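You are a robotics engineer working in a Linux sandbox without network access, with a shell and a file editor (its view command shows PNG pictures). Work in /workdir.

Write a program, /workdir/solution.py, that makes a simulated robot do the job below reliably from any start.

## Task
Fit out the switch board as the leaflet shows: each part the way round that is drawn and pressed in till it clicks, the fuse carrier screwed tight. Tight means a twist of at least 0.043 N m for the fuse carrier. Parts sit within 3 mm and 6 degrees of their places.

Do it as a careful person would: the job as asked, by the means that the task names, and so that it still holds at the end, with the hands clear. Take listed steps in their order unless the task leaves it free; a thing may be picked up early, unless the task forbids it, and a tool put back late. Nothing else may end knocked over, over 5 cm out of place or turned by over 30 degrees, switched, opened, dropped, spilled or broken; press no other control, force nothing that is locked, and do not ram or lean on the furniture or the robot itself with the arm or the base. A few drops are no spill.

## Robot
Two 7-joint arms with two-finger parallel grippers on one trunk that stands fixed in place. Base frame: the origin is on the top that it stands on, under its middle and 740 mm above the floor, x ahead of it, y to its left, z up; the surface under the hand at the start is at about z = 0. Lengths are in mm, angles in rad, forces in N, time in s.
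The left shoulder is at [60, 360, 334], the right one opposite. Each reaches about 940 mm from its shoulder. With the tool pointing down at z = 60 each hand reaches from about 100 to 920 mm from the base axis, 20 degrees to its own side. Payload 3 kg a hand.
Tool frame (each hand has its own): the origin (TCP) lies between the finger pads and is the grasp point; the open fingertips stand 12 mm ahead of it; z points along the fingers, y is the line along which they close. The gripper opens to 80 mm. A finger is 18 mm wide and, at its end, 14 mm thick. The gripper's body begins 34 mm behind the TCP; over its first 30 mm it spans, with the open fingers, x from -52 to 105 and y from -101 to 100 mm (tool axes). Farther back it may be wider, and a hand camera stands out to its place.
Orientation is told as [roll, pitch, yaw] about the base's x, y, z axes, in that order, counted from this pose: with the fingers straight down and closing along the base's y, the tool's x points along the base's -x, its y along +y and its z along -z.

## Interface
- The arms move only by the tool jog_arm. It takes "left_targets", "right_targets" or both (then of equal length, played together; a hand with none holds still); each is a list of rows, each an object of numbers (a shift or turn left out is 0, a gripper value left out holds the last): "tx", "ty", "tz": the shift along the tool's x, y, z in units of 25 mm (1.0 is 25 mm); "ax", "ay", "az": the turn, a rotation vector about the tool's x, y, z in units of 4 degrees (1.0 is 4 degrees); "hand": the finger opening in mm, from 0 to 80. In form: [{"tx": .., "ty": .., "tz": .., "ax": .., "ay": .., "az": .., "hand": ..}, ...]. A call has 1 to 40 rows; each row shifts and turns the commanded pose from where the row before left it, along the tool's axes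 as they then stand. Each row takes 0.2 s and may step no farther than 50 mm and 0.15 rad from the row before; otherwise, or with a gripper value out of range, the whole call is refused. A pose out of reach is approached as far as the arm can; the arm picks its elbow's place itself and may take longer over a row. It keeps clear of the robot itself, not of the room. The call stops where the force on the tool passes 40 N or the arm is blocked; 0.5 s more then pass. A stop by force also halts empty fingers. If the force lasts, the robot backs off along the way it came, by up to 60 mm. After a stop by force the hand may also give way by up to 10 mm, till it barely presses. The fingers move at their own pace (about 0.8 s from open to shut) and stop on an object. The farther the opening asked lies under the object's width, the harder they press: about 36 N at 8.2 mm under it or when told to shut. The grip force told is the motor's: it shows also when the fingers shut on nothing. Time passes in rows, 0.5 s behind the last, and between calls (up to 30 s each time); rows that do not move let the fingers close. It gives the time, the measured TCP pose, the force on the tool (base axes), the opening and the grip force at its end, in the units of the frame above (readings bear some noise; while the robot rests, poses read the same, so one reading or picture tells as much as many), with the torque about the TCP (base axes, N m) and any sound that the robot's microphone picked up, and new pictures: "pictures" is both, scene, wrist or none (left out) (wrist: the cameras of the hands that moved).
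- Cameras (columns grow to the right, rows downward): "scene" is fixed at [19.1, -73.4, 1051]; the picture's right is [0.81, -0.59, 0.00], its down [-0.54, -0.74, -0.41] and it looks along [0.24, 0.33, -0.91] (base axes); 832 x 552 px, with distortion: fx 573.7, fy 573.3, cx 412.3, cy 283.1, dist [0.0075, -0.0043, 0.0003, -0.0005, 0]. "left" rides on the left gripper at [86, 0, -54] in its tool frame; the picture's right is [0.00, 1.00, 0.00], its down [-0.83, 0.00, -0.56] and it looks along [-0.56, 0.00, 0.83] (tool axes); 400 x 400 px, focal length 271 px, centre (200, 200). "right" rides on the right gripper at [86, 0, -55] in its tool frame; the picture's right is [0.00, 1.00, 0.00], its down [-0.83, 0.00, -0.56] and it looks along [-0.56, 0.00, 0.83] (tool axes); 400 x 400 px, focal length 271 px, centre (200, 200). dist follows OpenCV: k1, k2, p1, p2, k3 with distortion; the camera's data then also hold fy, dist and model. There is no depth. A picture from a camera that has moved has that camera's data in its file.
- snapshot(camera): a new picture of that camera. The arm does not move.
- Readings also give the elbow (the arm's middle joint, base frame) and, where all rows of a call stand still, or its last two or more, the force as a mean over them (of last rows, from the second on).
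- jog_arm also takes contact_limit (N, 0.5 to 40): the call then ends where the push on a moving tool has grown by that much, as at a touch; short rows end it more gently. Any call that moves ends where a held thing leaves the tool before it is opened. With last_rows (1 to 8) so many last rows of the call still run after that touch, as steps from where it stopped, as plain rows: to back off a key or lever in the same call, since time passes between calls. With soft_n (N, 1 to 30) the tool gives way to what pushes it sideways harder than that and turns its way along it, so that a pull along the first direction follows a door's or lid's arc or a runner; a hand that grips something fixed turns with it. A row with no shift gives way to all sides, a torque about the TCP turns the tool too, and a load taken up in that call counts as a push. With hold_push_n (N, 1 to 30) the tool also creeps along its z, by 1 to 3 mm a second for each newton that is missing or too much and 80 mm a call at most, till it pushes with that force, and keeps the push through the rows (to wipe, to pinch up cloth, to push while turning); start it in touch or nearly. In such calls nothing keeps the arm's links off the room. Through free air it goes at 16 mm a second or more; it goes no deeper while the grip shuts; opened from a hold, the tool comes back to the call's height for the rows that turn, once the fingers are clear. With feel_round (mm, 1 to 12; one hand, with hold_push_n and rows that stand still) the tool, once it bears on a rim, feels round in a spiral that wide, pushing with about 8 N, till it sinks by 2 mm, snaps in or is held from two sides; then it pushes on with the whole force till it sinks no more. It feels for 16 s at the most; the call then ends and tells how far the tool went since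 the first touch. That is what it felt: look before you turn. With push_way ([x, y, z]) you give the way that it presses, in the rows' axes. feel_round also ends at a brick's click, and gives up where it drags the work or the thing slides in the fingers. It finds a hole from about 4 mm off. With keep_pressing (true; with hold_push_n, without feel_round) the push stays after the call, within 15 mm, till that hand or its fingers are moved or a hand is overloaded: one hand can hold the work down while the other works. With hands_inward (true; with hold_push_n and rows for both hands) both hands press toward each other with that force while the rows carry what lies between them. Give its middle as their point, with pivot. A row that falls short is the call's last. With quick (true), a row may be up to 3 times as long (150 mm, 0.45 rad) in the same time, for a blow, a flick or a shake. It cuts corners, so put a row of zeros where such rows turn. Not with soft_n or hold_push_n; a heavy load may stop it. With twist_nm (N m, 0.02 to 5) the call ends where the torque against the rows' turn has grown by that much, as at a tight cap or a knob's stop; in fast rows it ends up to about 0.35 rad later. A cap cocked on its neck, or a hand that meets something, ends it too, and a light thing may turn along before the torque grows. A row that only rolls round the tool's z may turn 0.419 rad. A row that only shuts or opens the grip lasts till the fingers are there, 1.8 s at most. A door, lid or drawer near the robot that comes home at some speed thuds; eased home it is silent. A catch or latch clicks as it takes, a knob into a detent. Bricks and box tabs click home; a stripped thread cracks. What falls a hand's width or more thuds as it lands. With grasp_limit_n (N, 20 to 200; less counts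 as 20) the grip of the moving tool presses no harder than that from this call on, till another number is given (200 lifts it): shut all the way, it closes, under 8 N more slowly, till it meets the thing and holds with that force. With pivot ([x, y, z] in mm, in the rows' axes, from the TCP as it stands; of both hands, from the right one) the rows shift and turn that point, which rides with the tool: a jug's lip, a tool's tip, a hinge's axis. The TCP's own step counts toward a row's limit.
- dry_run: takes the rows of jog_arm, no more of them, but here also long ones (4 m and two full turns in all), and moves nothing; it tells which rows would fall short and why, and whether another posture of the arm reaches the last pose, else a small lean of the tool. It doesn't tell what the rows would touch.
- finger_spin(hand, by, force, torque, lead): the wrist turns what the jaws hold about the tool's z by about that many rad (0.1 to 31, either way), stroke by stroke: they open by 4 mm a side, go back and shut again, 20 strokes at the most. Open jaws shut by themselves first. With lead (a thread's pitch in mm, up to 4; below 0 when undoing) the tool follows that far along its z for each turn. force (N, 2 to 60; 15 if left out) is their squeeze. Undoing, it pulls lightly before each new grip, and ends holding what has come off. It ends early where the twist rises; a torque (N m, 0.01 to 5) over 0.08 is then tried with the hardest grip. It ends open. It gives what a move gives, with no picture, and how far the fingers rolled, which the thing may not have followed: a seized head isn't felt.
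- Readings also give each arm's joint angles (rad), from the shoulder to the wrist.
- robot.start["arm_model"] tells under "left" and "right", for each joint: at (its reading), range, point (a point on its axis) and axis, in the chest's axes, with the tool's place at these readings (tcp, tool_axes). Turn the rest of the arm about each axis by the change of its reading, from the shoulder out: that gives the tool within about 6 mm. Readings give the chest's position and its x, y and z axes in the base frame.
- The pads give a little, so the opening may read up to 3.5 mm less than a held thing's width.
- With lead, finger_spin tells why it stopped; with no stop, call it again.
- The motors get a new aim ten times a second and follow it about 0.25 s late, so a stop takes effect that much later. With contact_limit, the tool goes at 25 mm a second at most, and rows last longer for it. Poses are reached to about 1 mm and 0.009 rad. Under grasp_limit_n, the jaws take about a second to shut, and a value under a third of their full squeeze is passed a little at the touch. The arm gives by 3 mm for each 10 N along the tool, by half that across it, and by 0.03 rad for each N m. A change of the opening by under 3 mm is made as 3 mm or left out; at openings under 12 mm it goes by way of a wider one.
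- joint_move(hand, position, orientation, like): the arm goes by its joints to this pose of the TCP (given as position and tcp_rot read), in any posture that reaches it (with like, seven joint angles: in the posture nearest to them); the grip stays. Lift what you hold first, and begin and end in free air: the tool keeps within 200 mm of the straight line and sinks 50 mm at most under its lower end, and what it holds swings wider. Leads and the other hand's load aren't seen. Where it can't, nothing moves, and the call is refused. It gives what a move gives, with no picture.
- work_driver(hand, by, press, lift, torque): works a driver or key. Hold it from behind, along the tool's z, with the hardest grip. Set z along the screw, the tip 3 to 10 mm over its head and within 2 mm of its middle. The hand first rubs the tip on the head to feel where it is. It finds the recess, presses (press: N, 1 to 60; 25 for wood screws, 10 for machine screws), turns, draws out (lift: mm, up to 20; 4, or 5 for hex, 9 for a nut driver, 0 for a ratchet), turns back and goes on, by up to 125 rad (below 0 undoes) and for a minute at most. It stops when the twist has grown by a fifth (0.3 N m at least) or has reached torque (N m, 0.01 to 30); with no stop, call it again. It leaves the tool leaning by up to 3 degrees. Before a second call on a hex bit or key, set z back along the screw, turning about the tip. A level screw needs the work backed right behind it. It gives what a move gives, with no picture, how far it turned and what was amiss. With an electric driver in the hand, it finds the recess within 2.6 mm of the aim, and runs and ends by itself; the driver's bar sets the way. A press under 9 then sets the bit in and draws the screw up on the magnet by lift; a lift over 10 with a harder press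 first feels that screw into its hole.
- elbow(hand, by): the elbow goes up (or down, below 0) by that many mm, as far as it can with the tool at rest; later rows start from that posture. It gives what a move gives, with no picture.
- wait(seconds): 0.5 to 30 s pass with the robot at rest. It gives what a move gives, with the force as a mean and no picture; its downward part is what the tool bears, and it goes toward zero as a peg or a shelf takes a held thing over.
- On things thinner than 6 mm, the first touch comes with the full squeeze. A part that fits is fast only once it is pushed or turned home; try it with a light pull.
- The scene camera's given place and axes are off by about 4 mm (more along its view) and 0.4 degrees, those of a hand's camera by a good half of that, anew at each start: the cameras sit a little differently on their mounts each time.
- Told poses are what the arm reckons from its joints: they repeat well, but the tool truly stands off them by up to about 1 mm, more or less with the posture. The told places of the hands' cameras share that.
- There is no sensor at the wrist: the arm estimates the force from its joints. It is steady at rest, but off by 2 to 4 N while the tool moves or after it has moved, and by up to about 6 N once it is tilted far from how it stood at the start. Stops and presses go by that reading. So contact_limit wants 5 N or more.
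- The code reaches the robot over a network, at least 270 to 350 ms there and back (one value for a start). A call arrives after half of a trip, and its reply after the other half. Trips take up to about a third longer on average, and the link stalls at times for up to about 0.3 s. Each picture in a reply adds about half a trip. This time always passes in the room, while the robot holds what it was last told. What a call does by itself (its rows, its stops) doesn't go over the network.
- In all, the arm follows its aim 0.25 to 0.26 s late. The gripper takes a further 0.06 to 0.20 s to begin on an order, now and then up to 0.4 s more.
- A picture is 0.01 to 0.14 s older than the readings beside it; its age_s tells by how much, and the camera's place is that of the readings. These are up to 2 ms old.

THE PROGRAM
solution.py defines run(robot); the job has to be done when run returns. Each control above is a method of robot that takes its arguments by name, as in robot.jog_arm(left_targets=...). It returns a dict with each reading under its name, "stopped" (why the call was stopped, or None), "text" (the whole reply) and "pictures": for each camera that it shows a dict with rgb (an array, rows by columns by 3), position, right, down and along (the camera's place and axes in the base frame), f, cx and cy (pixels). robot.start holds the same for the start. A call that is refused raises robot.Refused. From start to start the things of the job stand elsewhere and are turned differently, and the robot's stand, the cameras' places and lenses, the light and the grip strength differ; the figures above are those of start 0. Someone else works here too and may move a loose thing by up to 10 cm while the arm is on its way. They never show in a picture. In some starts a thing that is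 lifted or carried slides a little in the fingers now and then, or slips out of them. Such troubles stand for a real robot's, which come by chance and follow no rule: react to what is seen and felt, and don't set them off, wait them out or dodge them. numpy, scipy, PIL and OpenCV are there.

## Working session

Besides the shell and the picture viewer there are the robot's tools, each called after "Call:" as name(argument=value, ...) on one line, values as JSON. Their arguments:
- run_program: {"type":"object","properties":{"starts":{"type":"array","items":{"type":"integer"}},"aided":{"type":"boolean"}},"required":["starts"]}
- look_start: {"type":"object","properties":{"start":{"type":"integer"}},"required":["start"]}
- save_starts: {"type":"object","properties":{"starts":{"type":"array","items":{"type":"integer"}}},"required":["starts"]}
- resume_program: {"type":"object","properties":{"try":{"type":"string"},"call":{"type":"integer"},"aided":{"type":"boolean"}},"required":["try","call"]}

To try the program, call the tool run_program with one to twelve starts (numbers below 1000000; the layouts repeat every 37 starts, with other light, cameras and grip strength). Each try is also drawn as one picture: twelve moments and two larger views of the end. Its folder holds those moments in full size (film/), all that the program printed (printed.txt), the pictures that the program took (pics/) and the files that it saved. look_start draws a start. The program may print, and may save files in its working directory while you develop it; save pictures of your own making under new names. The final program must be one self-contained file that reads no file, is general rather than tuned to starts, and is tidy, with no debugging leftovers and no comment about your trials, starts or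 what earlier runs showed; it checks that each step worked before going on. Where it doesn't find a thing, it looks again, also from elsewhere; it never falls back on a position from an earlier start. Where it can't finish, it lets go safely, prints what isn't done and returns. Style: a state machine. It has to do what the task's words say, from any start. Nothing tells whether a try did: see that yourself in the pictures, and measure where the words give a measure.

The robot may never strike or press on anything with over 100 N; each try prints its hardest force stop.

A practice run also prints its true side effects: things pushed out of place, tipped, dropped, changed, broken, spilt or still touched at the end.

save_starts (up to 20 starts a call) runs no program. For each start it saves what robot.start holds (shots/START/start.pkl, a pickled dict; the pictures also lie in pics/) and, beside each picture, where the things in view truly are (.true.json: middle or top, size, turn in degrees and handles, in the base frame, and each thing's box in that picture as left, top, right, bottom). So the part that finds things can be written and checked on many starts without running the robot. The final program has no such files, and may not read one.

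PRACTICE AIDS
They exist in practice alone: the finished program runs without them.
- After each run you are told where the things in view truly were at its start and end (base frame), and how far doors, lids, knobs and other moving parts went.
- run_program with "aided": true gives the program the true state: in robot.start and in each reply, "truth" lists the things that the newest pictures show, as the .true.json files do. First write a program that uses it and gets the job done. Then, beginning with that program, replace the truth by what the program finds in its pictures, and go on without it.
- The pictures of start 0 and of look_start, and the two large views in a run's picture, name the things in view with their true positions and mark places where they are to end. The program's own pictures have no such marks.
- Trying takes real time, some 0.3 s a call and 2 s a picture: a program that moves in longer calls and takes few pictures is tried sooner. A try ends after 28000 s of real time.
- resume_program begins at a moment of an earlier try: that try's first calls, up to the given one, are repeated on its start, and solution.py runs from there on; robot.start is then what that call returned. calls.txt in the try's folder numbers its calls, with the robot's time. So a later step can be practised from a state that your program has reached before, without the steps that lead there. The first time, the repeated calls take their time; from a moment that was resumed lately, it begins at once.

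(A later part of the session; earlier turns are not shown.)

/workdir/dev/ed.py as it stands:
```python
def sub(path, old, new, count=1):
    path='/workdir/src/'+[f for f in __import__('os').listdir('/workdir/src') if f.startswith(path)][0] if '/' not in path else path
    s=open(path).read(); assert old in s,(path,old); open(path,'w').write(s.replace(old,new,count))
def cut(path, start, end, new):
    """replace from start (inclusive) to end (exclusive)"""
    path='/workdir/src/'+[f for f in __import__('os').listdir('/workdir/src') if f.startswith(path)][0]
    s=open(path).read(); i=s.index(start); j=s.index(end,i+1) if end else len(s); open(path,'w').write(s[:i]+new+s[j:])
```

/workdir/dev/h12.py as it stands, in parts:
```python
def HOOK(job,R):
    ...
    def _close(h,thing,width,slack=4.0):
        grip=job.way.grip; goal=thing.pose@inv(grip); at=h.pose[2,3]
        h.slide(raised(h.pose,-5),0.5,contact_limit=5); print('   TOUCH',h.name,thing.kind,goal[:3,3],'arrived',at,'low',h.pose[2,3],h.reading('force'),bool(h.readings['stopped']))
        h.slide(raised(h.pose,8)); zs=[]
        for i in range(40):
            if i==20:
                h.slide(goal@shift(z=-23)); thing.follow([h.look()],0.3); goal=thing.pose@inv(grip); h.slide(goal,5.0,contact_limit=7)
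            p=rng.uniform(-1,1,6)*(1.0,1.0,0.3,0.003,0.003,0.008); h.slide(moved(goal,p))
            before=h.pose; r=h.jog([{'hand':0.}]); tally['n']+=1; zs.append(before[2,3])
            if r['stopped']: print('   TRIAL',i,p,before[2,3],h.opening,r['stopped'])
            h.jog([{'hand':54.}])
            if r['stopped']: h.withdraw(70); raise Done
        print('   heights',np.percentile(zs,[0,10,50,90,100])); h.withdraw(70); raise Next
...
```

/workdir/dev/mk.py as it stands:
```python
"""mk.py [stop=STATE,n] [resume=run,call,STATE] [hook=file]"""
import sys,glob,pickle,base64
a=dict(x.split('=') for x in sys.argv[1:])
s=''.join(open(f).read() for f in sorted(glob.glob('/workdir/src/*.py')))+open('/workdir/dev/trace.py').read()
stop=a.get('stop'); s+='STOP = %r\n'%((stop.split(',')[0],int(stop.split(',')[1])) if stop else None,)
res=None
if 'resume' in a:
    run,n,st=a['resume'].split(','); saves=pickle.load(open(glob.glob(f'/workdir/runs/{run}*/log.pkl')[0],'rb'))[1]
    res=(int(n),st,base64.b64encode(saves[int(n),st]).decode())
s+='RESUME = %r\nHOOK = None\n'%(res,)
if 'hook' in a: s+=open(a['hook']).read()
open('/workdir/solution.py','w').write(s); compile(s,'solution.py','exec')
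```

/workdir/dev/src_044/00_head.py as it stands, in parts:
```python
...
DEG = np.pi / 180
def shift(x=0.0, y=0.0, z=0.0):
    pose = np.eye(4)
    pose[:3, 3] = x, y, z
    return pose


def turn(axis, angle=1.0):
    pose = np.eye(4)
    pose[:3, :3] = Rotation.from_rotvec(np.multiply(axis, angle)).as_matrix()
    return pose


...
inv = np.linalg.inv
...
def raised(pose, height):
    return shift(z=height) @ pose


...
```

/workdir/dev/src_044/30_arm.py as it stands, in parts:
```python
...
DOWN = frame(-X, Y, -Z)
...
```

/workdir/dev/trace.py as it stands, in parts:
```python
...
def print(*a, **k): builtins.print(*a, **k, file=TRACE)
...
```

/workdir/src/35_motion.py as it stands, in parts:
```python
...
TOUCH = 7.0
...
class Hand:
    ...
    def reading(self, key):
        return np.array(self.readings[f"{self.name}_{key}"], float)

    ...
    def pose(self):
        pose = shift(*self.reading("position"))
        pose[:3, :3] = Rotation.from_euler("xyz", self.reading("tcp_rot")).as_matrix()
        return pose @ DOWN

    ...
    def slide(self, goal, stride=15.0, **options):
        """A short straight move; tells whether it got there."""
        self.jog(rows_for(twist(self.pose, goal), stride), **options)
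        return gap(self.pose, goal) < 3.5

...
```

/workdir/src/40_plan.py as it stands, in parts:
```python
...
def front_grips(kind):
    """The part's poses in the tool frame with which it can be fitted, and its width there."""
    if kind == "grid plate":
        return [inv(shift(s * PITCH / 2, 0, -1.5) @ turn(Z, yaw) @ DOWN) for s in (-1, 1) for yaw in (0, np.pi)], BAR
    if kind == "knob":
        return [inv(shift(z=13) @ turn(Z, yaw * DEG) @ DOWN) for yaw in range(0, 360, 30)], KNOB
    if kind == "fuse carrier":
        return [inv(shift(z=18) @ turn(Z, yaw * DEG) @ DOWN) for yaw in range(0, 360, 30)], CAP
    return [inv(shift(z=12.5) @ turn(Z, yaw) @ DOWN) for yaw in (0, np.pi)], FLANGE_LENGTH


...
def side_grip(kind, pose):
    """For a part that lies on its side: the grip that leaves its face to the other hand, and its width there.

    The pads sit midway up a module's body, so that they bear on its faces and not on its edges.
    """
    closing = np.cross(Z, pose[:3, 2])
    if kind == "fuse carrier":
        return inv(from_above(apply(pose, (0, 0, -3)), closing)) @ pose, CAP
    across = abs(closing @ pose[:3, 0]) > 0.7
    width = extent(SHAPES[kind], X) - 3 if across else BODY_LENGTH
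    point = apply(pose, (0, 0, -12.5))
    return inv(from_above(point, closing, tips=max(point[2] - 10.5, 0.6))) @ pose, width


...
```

```bash
cd /workdir; for d in runs/050*; do echo == $d; grep -E "TOUCH|TRIAL|heights|passed|SETBACK|follow" $d/trace.txt | tr -s ' ' | cut -c1-170; done
```

```text
== runs/050_start152
 #31 follow white switch True [ 0.64 -0.94 0.66 0.59] [-0.29 -0.88 -0.23] 0.8 [('white switch', [-0.3, 0.9, 0.0], -67.0, 86)]
 #33 follow white switch True [ 0.57 -0.85 0.57 0.58] [ 0.08 -0.22 -0.22] 0.8 [('white switch', [-0.4, 1.2, 0.2], -67.0, 86)]
 TOUCH left white switch [ 408.72 -120.97 12.15] arrived 12.0 low 11.9 [ 0. -0.8 0.3] True
 #98 follow white switch True [ 0.53 -0.89 0.53 0.54] [-1.46 1.86 -0.01] 0.1 [('white switch', [0.1, 0.3, 0.2], -67.0, 86)]
 heights [12. 12.09 12.2 12.41 12.6 ]
 #166 follow pilot lamp True [ 0.76 -0.92 0.73 0.76] [ 0.69 -0.49 0.54] 0.0 [('pilot lamp', [-0.8, 0.0, 0.1], -94.0, 86)]
 #168 follow pilot lamp True [ 0.75 -0.85 0.74 0.75] [ 0.07 0.2 -0.15] 0.2 [('pilot lamp', [-0.8, -0.2, 0.2], -94.0, 86)]
 TOUCH right pilot lamp [297.39 104.7 12.98] arrived 13.2 low 12.5 [1. 0. 0.7] True
 #233 follow pilot lamp True [ 0.7 -0.88 0.71 0.7 ] [-0.21 4.23 0.16] 0.0 [('pilot lamp', [-0.6, 0.6, 0.0], -94.0, 86)]
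 heights [12.5 12.6 13. 13.61 14.2 ]
 #298 follow white switch True [ 0.7 -0.87 0.69 0.72] [-0.21 1.05 -0.18] 0.2 [('white switch', [-0.4, 0.1, 0.1], 42.0, 86)]
 #300 follow white switch True [ 0.7 -0.85 0.69 0.7 ] [-0.22 0.3 0.04] 0.1 [('white switch', [-0.2, -0.2, 0.1], 42.0, 86)]
 TOUCH right white switch [117.49 62.93 12.44] arrived 12.4 low 12.4 [ 0.8 -0.4 1. ] True
 #351 jog_arm stopped in row 1 (right hand): the force on the tool passed its limit at 40 N (the reading {} F [0.5, -0.3, -0.4] w 54.0
 #365 follow white switch True [ 0.73 -0.8 0.73 0.75] [-2. -2.84 -0. ] 0.8 [('white switch', [-0.2, -0.4, 0.1], 41.0, 86)]
 #383 jog_arm stopped in row 1 (right hand): the force on the tool passed its limit at 40 N (the reading {} F [0.0, -0.6, -0.7] w 43.1
 TRIAL 25 [ 0.19 0.96 0.09 0. -0. 0. ] 12.4 43.1 stopped in row 1 (right hand): the force on the tool passed its limit at 40 N (the readings are from after the stop); the
== runs/050_start158
 #31 follow pilot lamp True [ 0.69 -0.88 0.65 0.68] [-0.67 -1.03 -0.38] 0.4 [('pilot lamp', [0.8, 1.2, 0.2], -167.0, 86)]
 #33 follow pilot lamp True [ 0.49 -0.84 0.49 0.49] [-0.75 0.19 -0.07] 0.2 [('pilot lamp', [1.5, 1.1, 0.3], -167.0, 86)]
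 TOUCH left pilot lamp [ 407.18 -180.68 12.15] arrived 12.2 low 11.7 [-1.3 -0.1 0.6] True
 #98 follow pilot lamp True [ 0.56 -0.86 0.57 0.56] [ 1.97 0.86 -0.06] 0.2 [('pilot lamp', [1.5, 1.2, 0.3], -168.0, 86)]
 heights [11.5 11.7 12.2 12.82 13.1 ]
 #166 follow fuse holder True [ 0.77 -0.86 0.77] [ 0.21 -1.16 0.48] 0.1 [('fuse holder', [0.0, 0.1, 0.2], -17.0, 86)]
 #168 follow fuse holder True [ 0.78 -0.85 0.77] [ 0.08 0.18 -0.23] 0.1 [('fuse holder', [-0.1, -0.1, 0.4], -17.0, 86)]
 TOUCH right fuse holder [217.29 317.14 12.86] arrived 12.7 low 12.5 [ 0.5 -1.5 -2. ] True
 #218 jog_arm stopped in row 1 (right hand): the force on the tool passed its limit at 40 N (the reading {} F [0.2, -0.1, -1.4] w 40.0
 TRIAL 15 [ 0.32 -0.55 0.18 -0. 0. -0. ] 12.5 40.0 stopped in row 1 (right hand): the force on the tool passed its limit at 40 N (the readings are from after the stop); t
== runs/050_start162
 #31 follow fuse holder True [ 0.85 -0.91 0.87] [1.73 0.74 0.02] 0.0 [('fuse holder', [-0.6, -0.0, 0.1], 77.0, 86)]
 #33 follow fuse holder True [ 0.85 -0.81 0.85] [-0.08 0.11 -0.1 ] 0.1 [('fuse holder', [-0.5, -0.2, 0.2], 77.0, 86)]
 TOUCH left fuse holder [ 447.99 -274.48 12.53] arrived 12.1 low 12.0 [ 0.6 -1.1 2. ] True
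 #98 follow fuse holder True [ 0.87 -0.88 0.87] [-0.23 -2.51 0.1 ] 0.1 [('fuse holder', [-0.2, -0.7, 0.1], 76.0, 86)]
 heights [12.1 12.2 12.5 13.42 13.8 ]
 #163 follow pilot lamp True [ 0.63 -0.89 0.59 0.63] [ 1.09 0.38 -0.17] 0.3 [('pilot lamp', [-1.3, -0.4, 0.2], 43.0, 86)]
 #165 follow pilot lamp True [ 0.65 -0.87 0.65 0.65] [-0.32 0.21 -0.05] 0.1 [('pilot lamp', [-1.0, -0.6, 0.2], 43.0, 86)]
 TOUCH left pilot lamp [ 100.52 -163.27 12.39] arrived 12.6 low 12.5 [-0.4 -0.5 0.9] True
 #230 follow pilot lamp True [ 0.56 -0.83 0.55 0.56] [-0.84 -1.15 0.16] 0.1 [('pilot lamp', [-1.2, -0.5, 0.1], 43.0, 86)]
 heights [12. 12.2 12.35 12.83 13.6 ]
 #295 follow charging port True [ 0.86 -0.71 0.86] [ 1.04 0.71 -0.19] 0.2 [('charging port', [-0.7, -0.2, 0.2], 78.0, 86)]
 #297 follow charging port True [ 0.92 -0.8 0.91] [-0.01 0.01 -0.17] 0.1 [('charging port', [-0.7, -0.2, 0.4], 78.0, 86)]
 TOUCH left charging port [ 297.05 -125.45 12.25] arrived 12.4 low 12.2 [1.6 0. 0.9] True
 #335 jog_arm stopped in row 1 (left hand): the force on the tool passed its limit at 40 N (the readings {} F [-0.9, -1.5, -0.4] w 40.0
 TRIAL 11 [ 0.31 -0.59 0.26 0. -0. -0. ] 12.4 40.0 stopped in row 1 (left hand): the force on the tool passed its limit at 40 N (the readings are from after the stop); th
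== runs/050_start166
 #33 follow fuse holder True [ 0.73 -0.93 0.75] [ 1.18 -1.24 -0.25] 0.2 [('fuse holder', [-0.5, 0.2, 0.1], -107.0, 86)]
 #35 follow fuse holder True [ 0.68 -0.89 0.7 ] [-0.14 -0.16 -0.1 ] 0.1 [('fuse holder', [-0.4, 0.3, 0.2], -107.0, 86)]
 TOUCH right fuse holder [313.42 292.43 12.25] arrived 13.3 low 12.6 [0.4 0.8 3. ] True
 #100 follow fuse holder True [ 0.66 -0.85 0.67] [-0.07 1.9 0.08] 0.2 [('fuse holder', [-0.3, 0.4, 0.1], -108.0, 86)]
 heights [12.3 12.4 12.5 12.61 13. ]
 #169 follow white switch True [ 0.78 -0.9 0.78 0.77] [ 0.31 -0.22 -0.51] 0.1 [('white switch', [0.6, 0.1, 0.2], 104.0, 86)]
 #171 follow white switch True [ 0.69 -0.85 0.68 0.7 ] [-0.19 -0.07 -0.43] 0.2 [('white switch', [0.7, 0.2, 0.6], 104.0, 86)]
 TOUCH left white switch [463.27 317.07 11.67] arrived 12.9 low 11.9 [2.6 0.8 0.5] True
 #189 jog_arm stopped in row 1 (left hand): the force on the tool passed its limit at 40 N (the readings {} F [2.6, 1.0, -0.7] w 51.0
 #191 jog_arm stopped in row 1 (left hand): the force on the tool passed its limit at 40 N (the readings {} F [0.9, 0.5, 1.0] w 42.9
 TRIAL 5 [-0.96 -0.36 0.17 0. -0. 0.01] 11.7 42.9 stopped in row 1 (left hand): the force on the tool passed its limit at 40 N (the readings are from after the stop); the
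```

```bash
cd /workdir
cat > /tmp/e.py <<'E'
exec(open('/workdir/dev/ed.py').read())
sub('40','tips=max(point[2] - 10.5, 0.6)','tips=point[2] - 4.5')
sub('40','(0, 0, -12.5))','(0, 0, -15))')
sub('40',"The pads sit midway up a module's body, so that they bear on its faces and not on its edges.","The pads reach well past the top and the end of a module's body, so that no edge of theirs meets one of its own.")
sub('dev/h12.py',"""        h.slide(raised(h.pose,-5),0.5,contact_limit=5); print('   TOUCH',h.name,thing.kind,goal[:3,3],'arrived',at,'low',h.pose[2,3],h.reading('force'),bool(h.readings['stopped']))
        h.slide(raised(h.pose,8)); zs=[]""","        zs=[]")
sub('dev/h12.py','(1.0,1.0,0.3,','(1.2,1.0,0.7,')
E
python3 /tmp/e.py; python3 dev/mk.py hook=dev/h12.py
```

```text
(no output)
```

Call:
run_program(starts=[162], aided=true)

```text
start 162: the program ran to its end; ended at 932 s after 676 calls; force stops 0; side effects: none; picture: runs/051_start162/film.png
truly, at the start (base frame, mm): wooden back box middle [287.0, 70.0, 25.0], turned -180.0 degrees; grid plate middle [348.0, 280.0, 8.0], turned -97.0 degrees; white switch middle [439.0, 78.0, 11.0], turned 15.0 degrees; white switch middle [448.0, -217.0, 11.0], turned -39.0 degrees; white switch middle [221.0, -76.0, 11.0], turned 14.0 degrees; white switch middle [305.0, -64.0, 11.0], turned -25.0 degrees; fan regulator middle [448.0, -84.0, 22.0], turned 107.0 degrees; socket module middle [379.0, -97.0, 16.0], turned -84.0 degrees; red switch middle [234.0, -247.0, 11.0], turned -53.0 degrees; pilot lamp middle [94.0, -169.0, 11.0], turned 43.0 degrees; fuse holder middle [446.0, -281.0, 11.0], turned 77.0 degrees; charging port middle [295.0, -132.0, 11.0], turned 78.0 degrees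; fuse carrier middle [224.0, 193.0, 8.0], turned 174.0 degrees; regulator knob middle [137.0, 145.0, 8.0], turned 11.0 degrees; leaflet middle [593.0, 101.0, 133.0], turned -89.0 degrees; key chart middle [537.0, -560.0, 133.0], turned -90.0 degrees
truly, at the end (base frame, mm): wooden back box middle [287.0, 70.0, 25.0], turned -180.0 degrees; white switch middle [446.0, -215.0, 11.0], turned -39.0 degrees; white switch middle [216.0, -78.0, 11.0], turned 14.0 degrees; white switch middle [301.0, -62.0, 11.0], turned -25.0 degrees; fan regulator middle [448.0, -84.0, 22.0], turned 107.0 degrees; socket module middle [379.0, -97.0, 16.0], turned -84.0 degrees; red switch middle [234.0, -247.0, 11.0], turned -53.0 degrees; pilot lamp middle [91.0, -172.0, 11.0], turned 43.0 degrees; fuse holder middle [444.0, -287.0, 11.0], turned 78.0 degrees; charging port middle [295.0, -132.0, 11.0], turned 78.0 degrees; regulator knob middle [137.0, 145.0, 8.0], turned 11.0 degrees; key cap middle [306.0, -345.0, 7.0], turned -113.0 degrees; key cap middle [310.0, -400.0, 7.0], turned 166.0 degrees; key cap middle [254.0, -344.0, 7.0], turned 158.0 degrees; key cap middle [252.0, -398.0, 7.0], turned -170.0 degrees; key cap middle [307.0, -454.0, 7.0], turned -107.0 degrees
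{'n': 200}
END #676 932s fitted 0 cpu 14
```

Call:
run_program(starts=[166,152,159], aided=true)

```text
start 166: the program ran to its end; ended at 1016 s after 681 calls; force stops 0; side effects: none; picture: runs/052_start166/film.png
truly, at the start (base frame, mm): wooden back box middle [354.0, 451.0, 25.0], turned -90.0 degrees; grid plate middle [391.0, 677.0, 8.0], turned -85.0 degrees; white switch middle [479.0, 383.0, 11.0], turned -179.0 degrees; white switch middle [310.0, 213.0, 11.0], turned 54.0 degrees; white switch middle [396.0, 177.0, 11.0], turned -19.0 degrees; white switch middle [466.0, 309.0, 11.0], turned 104.0 degrees; fan regulator middle [515.0, 79.0, 22.0], turned 158.0 degrees; socket module middle [487.0, 178.0, 16.0], turned 96.0 degrees; red switch middle [219.0, 246.0, 11.0], turned 52.0 degrees; pilot lamp middle [250.0, 82.0, 11.0], turned -164.0 degrees; fuse holder middle [315.0, 299.0, 11.0], turned -107.0 degrees; charging port middle [317.0, 130.0, 11.0], turned 136.0 degrees; fuse carrier middle [186.0, 612.0, 8.0], turned -176.0 degrees; regulator knob middle [201.0, 673.0, 8.0], turned -145.0 degrees; key chart middle [587.0, -210.0, 133.0], turned -90.0 degrees; leaflet middle [637.0, 438.0, 133.0], turned -93.0 degrees
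truly, at the end (base frame, mm): wooden back box middle [354.0, 451.0, 25.0], turned -90.0 degrees; grid plate middle [391.0, 677.0, 8.0], turned -85.0 degrees; white switch middle [488.0, 383.0, 11.0], turned -179.0 degrees; white switch middle [307.0, 210.0, 11.0], turned 54.0 degrees; white switch middle [392.0, 180.0, 11.0], turned -19.0 degrees; white switch middle [468.0, 304.0, 11.0], turned 102.0 degrees; socket module middle [487.0, 178.0, 16.0], turned 96.0 degrees; red switch middle [219.0, 246.0, 11.0], turned 52.0 degrees; pilot lamp middle [250.0, 82.0, 11.0], turned -164.0 degrees; fuse holder middle [315.0, 304.0, 11.0], turned -108.0 degrees; charging port middle [317.0, 130.0, 11.0], turned 136.0 degrees; fuse carrier middle [186.0, 612.0, 8.0], turned -176.0 degrees; regulator knob middle [201.0, 673.0, 8.0], turned -145.0 degrees; key cap middle [303.0, 6.0, 7.0], turned 158.0 degrees; key cap middle [249.0, 4.0, 7.0], turned -78.0 degrees; key cap middle [302.0, -48.0, 7.0], turned -170.0 degrees
{'n': 200}
END #681 1016s fitted 0 cpu 19

start 152: the program ran to its end; ended at 963 s after 682 calls; force stops 0; side effects: none; picture: runs/052_start152/film.png
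truly, at the start (base frame, mm): wooden back box middle [345.0, 261.0, 25.0], turned -96.0 degrees; grid plate middle [434.0, 494.0, 8.0], turned 78.0 degrees; white switch middle [200.0, -175.0, 11.0], turned 153.0 degrees; white switch middle [405.0, -112.0, 11.0], turned -67.0 degrees; white switch middle [111.0, 57.0, 11.0], turned 42.0 degrees; white switch middle [451.0, -25.0, 11.0], turned -131.0 degrees; fan regulator middle [198.0, 81.0, 22.0], turned -144.0 degrees; socket module middle [494.0, 129.0, 16.0], turned -161.0 degrees; red switch middle [179.0, 281.0, 11.0], turned -64.0 degrees; pilot lamp middle [297.0, 112.0, 11.0], turned -94.0 degrees; fuse holder middle [179.0, 343.0, 11.0], turned -94.0 degrees; charging port middle [320.0, -66.0, 11.0], turned 94.0 degrees; fuse carrier middle [284.0, 417.0, 8.0], turned 12.0 degrees; regulator knob middle [169.0, 473.0, 8.0], turned 102.0 degrees; leaflet middle [644.0, 232.0, 133.0], turned -89.0 degrees; drive middle [382.0, 695.0, 58.0], turned -180.0 degrees
truly, at the end (base frame, mm): wooden back box middle [345.0, 261.0, 25.0], turned -96.0 degrees; white switch middle [200.0, -175.0, 11.0], turned 153.0 degrees; white switch middle [402.0, -110.0, 11.0], turned -66.0 degrees; white switch middle [109.0, 55.0, 11.0], turned 41.0 degrees; white switch middle [453.0, -23.0, 11.0], turned -130.0 degrees; fan regulator middle [198.0, 81.0, 22.0], turned -144.0 degrees; socket module middle [494.0, 129.0, 16.0], turned -161.0 degrees; charging port middle [320.0, -71.0, 11.0], turned 95.0 degrees; key cap middle [303.0, -194.0, 7.0], turned 158.0 degrees; key cap middle [356.0, -195.0, 7.0], turned -113.0 degrees; key cap middle [249.0, -196.0, 7.0], turned -78.0 degrees; key cap middle [302.0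, -248.0, 7.0], turned -170.0 degrees; key cap middle [360.0, -250.0, 7.0], turned 166.0 degrees; key cap middle [249.0, -249.0, 7.0], turned 8.0 degrees; key cap middle [301.0, -304.0, 7.0], turned -73.0 degrees; key cap middle [357.0, -305.0, 7.0], turned -107.0 degrees
{'n': 200}
END #682 962s fitted 0 cpu 14

start 159: the program ran to its end; ended at 1002 s after 677 calls; force stops 0; side effects: none; picture: runs/052_start159/film.png
truly, at the start (base frame, mm): wooden back box middle [283.0, 92.0, 25.0], turned -105.0 degrees; grid plate middle [347.0, 318.0, 8.0], turned 173.0 degrees; white switch middle [117.0, -29.0, 11.0], turned -43.0 degrees; white switch middle [219.0, -80.0, 11.0], turned -61.0 degrees; white switch middle [267.0, -185.0, 11.0], turned -1.0 degrees; white switch middle [276.0, -265.0, 11.0], turned -108.0 degrees; fan regulator middle [474.0, -287.0, 22.0], turned 42.0 degrees; socket module middle [401.0, -83.0, 16.0], turned -54.0 degrees; red switch middle [455.0, 84.0, 11.0], turned -69.0 degrees; pilot lamp middle [173.0, -170.0, 11.0], turned 35.0 degrees; fuse holder middle [67.0, -189.0, 11.0], turned -110.0 degrees; charging port middle [313.0, -117.0, 11.0], turned -108.0 degrees; fuse carrier middle [85.0, 37.0, 8.0], turned 132.0 degrees; regulator knob middle [65.0, 208.0, 8.0], turned -163.0 degrees; leaflet middle [592.0, 80.0, 133.0], turned -90.0 degrees; key cap middle [306.0, -345.0, 7.0], turned -113.0 degrees
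truly, at the end (base frame, mm): wooden back box middle [283.0, 92.0, 25.0], turned -105.0 degrees; grid plate middle [347.0, 318.0, 8.0], turned 173.0 degrees; white switch middle [117.0, -29.0, 11.0], turned -43.0 degrees; white switch middle [218.0, -76.0, 11.0], turned -61.0 degrees; white switch middle [264.0, -186.0, 11.0], turned -2.0 degrees; white switch middle [278.0, -262.0, 11.0], turned -107.0 degrees; fan regulator middle [474.0, -287.0, 22.0], turned 42.0 degrees; socket module middle [401.0, -83.0, 16.0], turned -54.0 degrees; pilot lamp middle [172.0, -171.0, 11.0], turned 35.0 degrees; fuse holder middle [67.0, -189.0, 11.0], turned -110.0 degrees; charging port middle [314.0, -112.0, 11.0], turned -108.0 degrees; fuse carrier middle [85.0, 37.0, 8.0], turned 132.0 degrees; regulator knob middle [65.0, 208.0, 8.0], turned -163.0 degrees; key cap middle [254.0, -344.0, 7.0], turned 158.0 degrees; key cap middle [306.0, -345.0, 7.0], turned -113.0 degrees; key cap middle [199.0, -346.0, 7.0], turned -78.0 degrees
{'n': 200}
END #677 1001s fitted 0 cpu 13
```

```bash
cd /workdir
cat runs/0[234]*/trace.txt | grep -E "^   way" | grep SET_DOWN | sed -E 's/ +way [0-9.]+ ([a-z ]+) \[ *[-0-9.]+ +[-0-9.]+ +([-0-9.]+)\].*tilt ([0-9]+) w ([0-9.]+).*/\1|\2|\3|\4/' | awk -F'|' '{k=$1; if(k~/switch|lamp|holder|port/)k="narrow"; if(k~/socket|regulator/)k="wide"; t=$3; if(t>9)t="more"; print k,"tilt",t,"w",$4}' | sort | uniq -c | sort -k2,2 -k1,1nr | awk '$1>2'
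```

```text
     75 back box tilt 0 w 12.0
      3 board tilt 0 w 33.6
     31 fuse carrier tilt 8 w 16.0
     31 fuse carrier tilt more w 36.0
     29 fuse carrier tilt 0 w 16.0
      9 fuse carrier tilt more w 16.0
      3 fuse carrier tilt 0 w 36.0
     20 grid plate tilt 0 w 33.6
     40 knob tilt more w 28.0
     75 narrow tilt 0 w 40.0
     71 narrow tilt more w 48.0
     63 narrow tilt 0 w 48.0
     43 narrow tilt more w 40.0
     32 narrow tilt 8 w 48.0
     29 narrow tilt more w 36.0
     19 narrow tilt 0 w 36.0
     18 narrow tilt 8 w 40.0
      9 narrow tilt 8 w 36.0
      8 narrow tilt 0 w 52.0
      6 narrow tilt 0 w 24.0
      6 narrow tilt more w 52.0
      4 narrow tilt more w 56.0
      3 narrow tilt 8 w 24.0
     46 wide tilt 0 w 48.0
     22 wide tilt more w 48.0
     12 wide tilt 8 w 48.0
      3 wide tilt 0 w 52.0
```

```bash
cd /workdir; python3 - <<'E'
exec(open('/workdir/dev/ed.py').read())
sub('40','inv(shift(z=13) @ turn(Z, yaw * DEG) @ DOWN)','inv(shift(z=14) @ turn(Z, yaw * DEG) @ DOWN)')
E
python3 dev/surv.py 048_start158 048_start72 048_start152 2>&1 | tail; python3 dev/mk.py
```

```text
048_start158 11s sheets 2 [[4.0, 7.0], [4.0, 1.0]] caps missed 0/3 clutter 12 [] 
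048_start72 24s sheets 2 [[2.0, 1.0]] caps missed 1/3 clutter 11 [] MISSING ['fan regulator']
048_start152 12s sheets 2 [[4.0, 3.0], [4.0, 0.0]] caps missed 0/4 clutter 12 [] 
```

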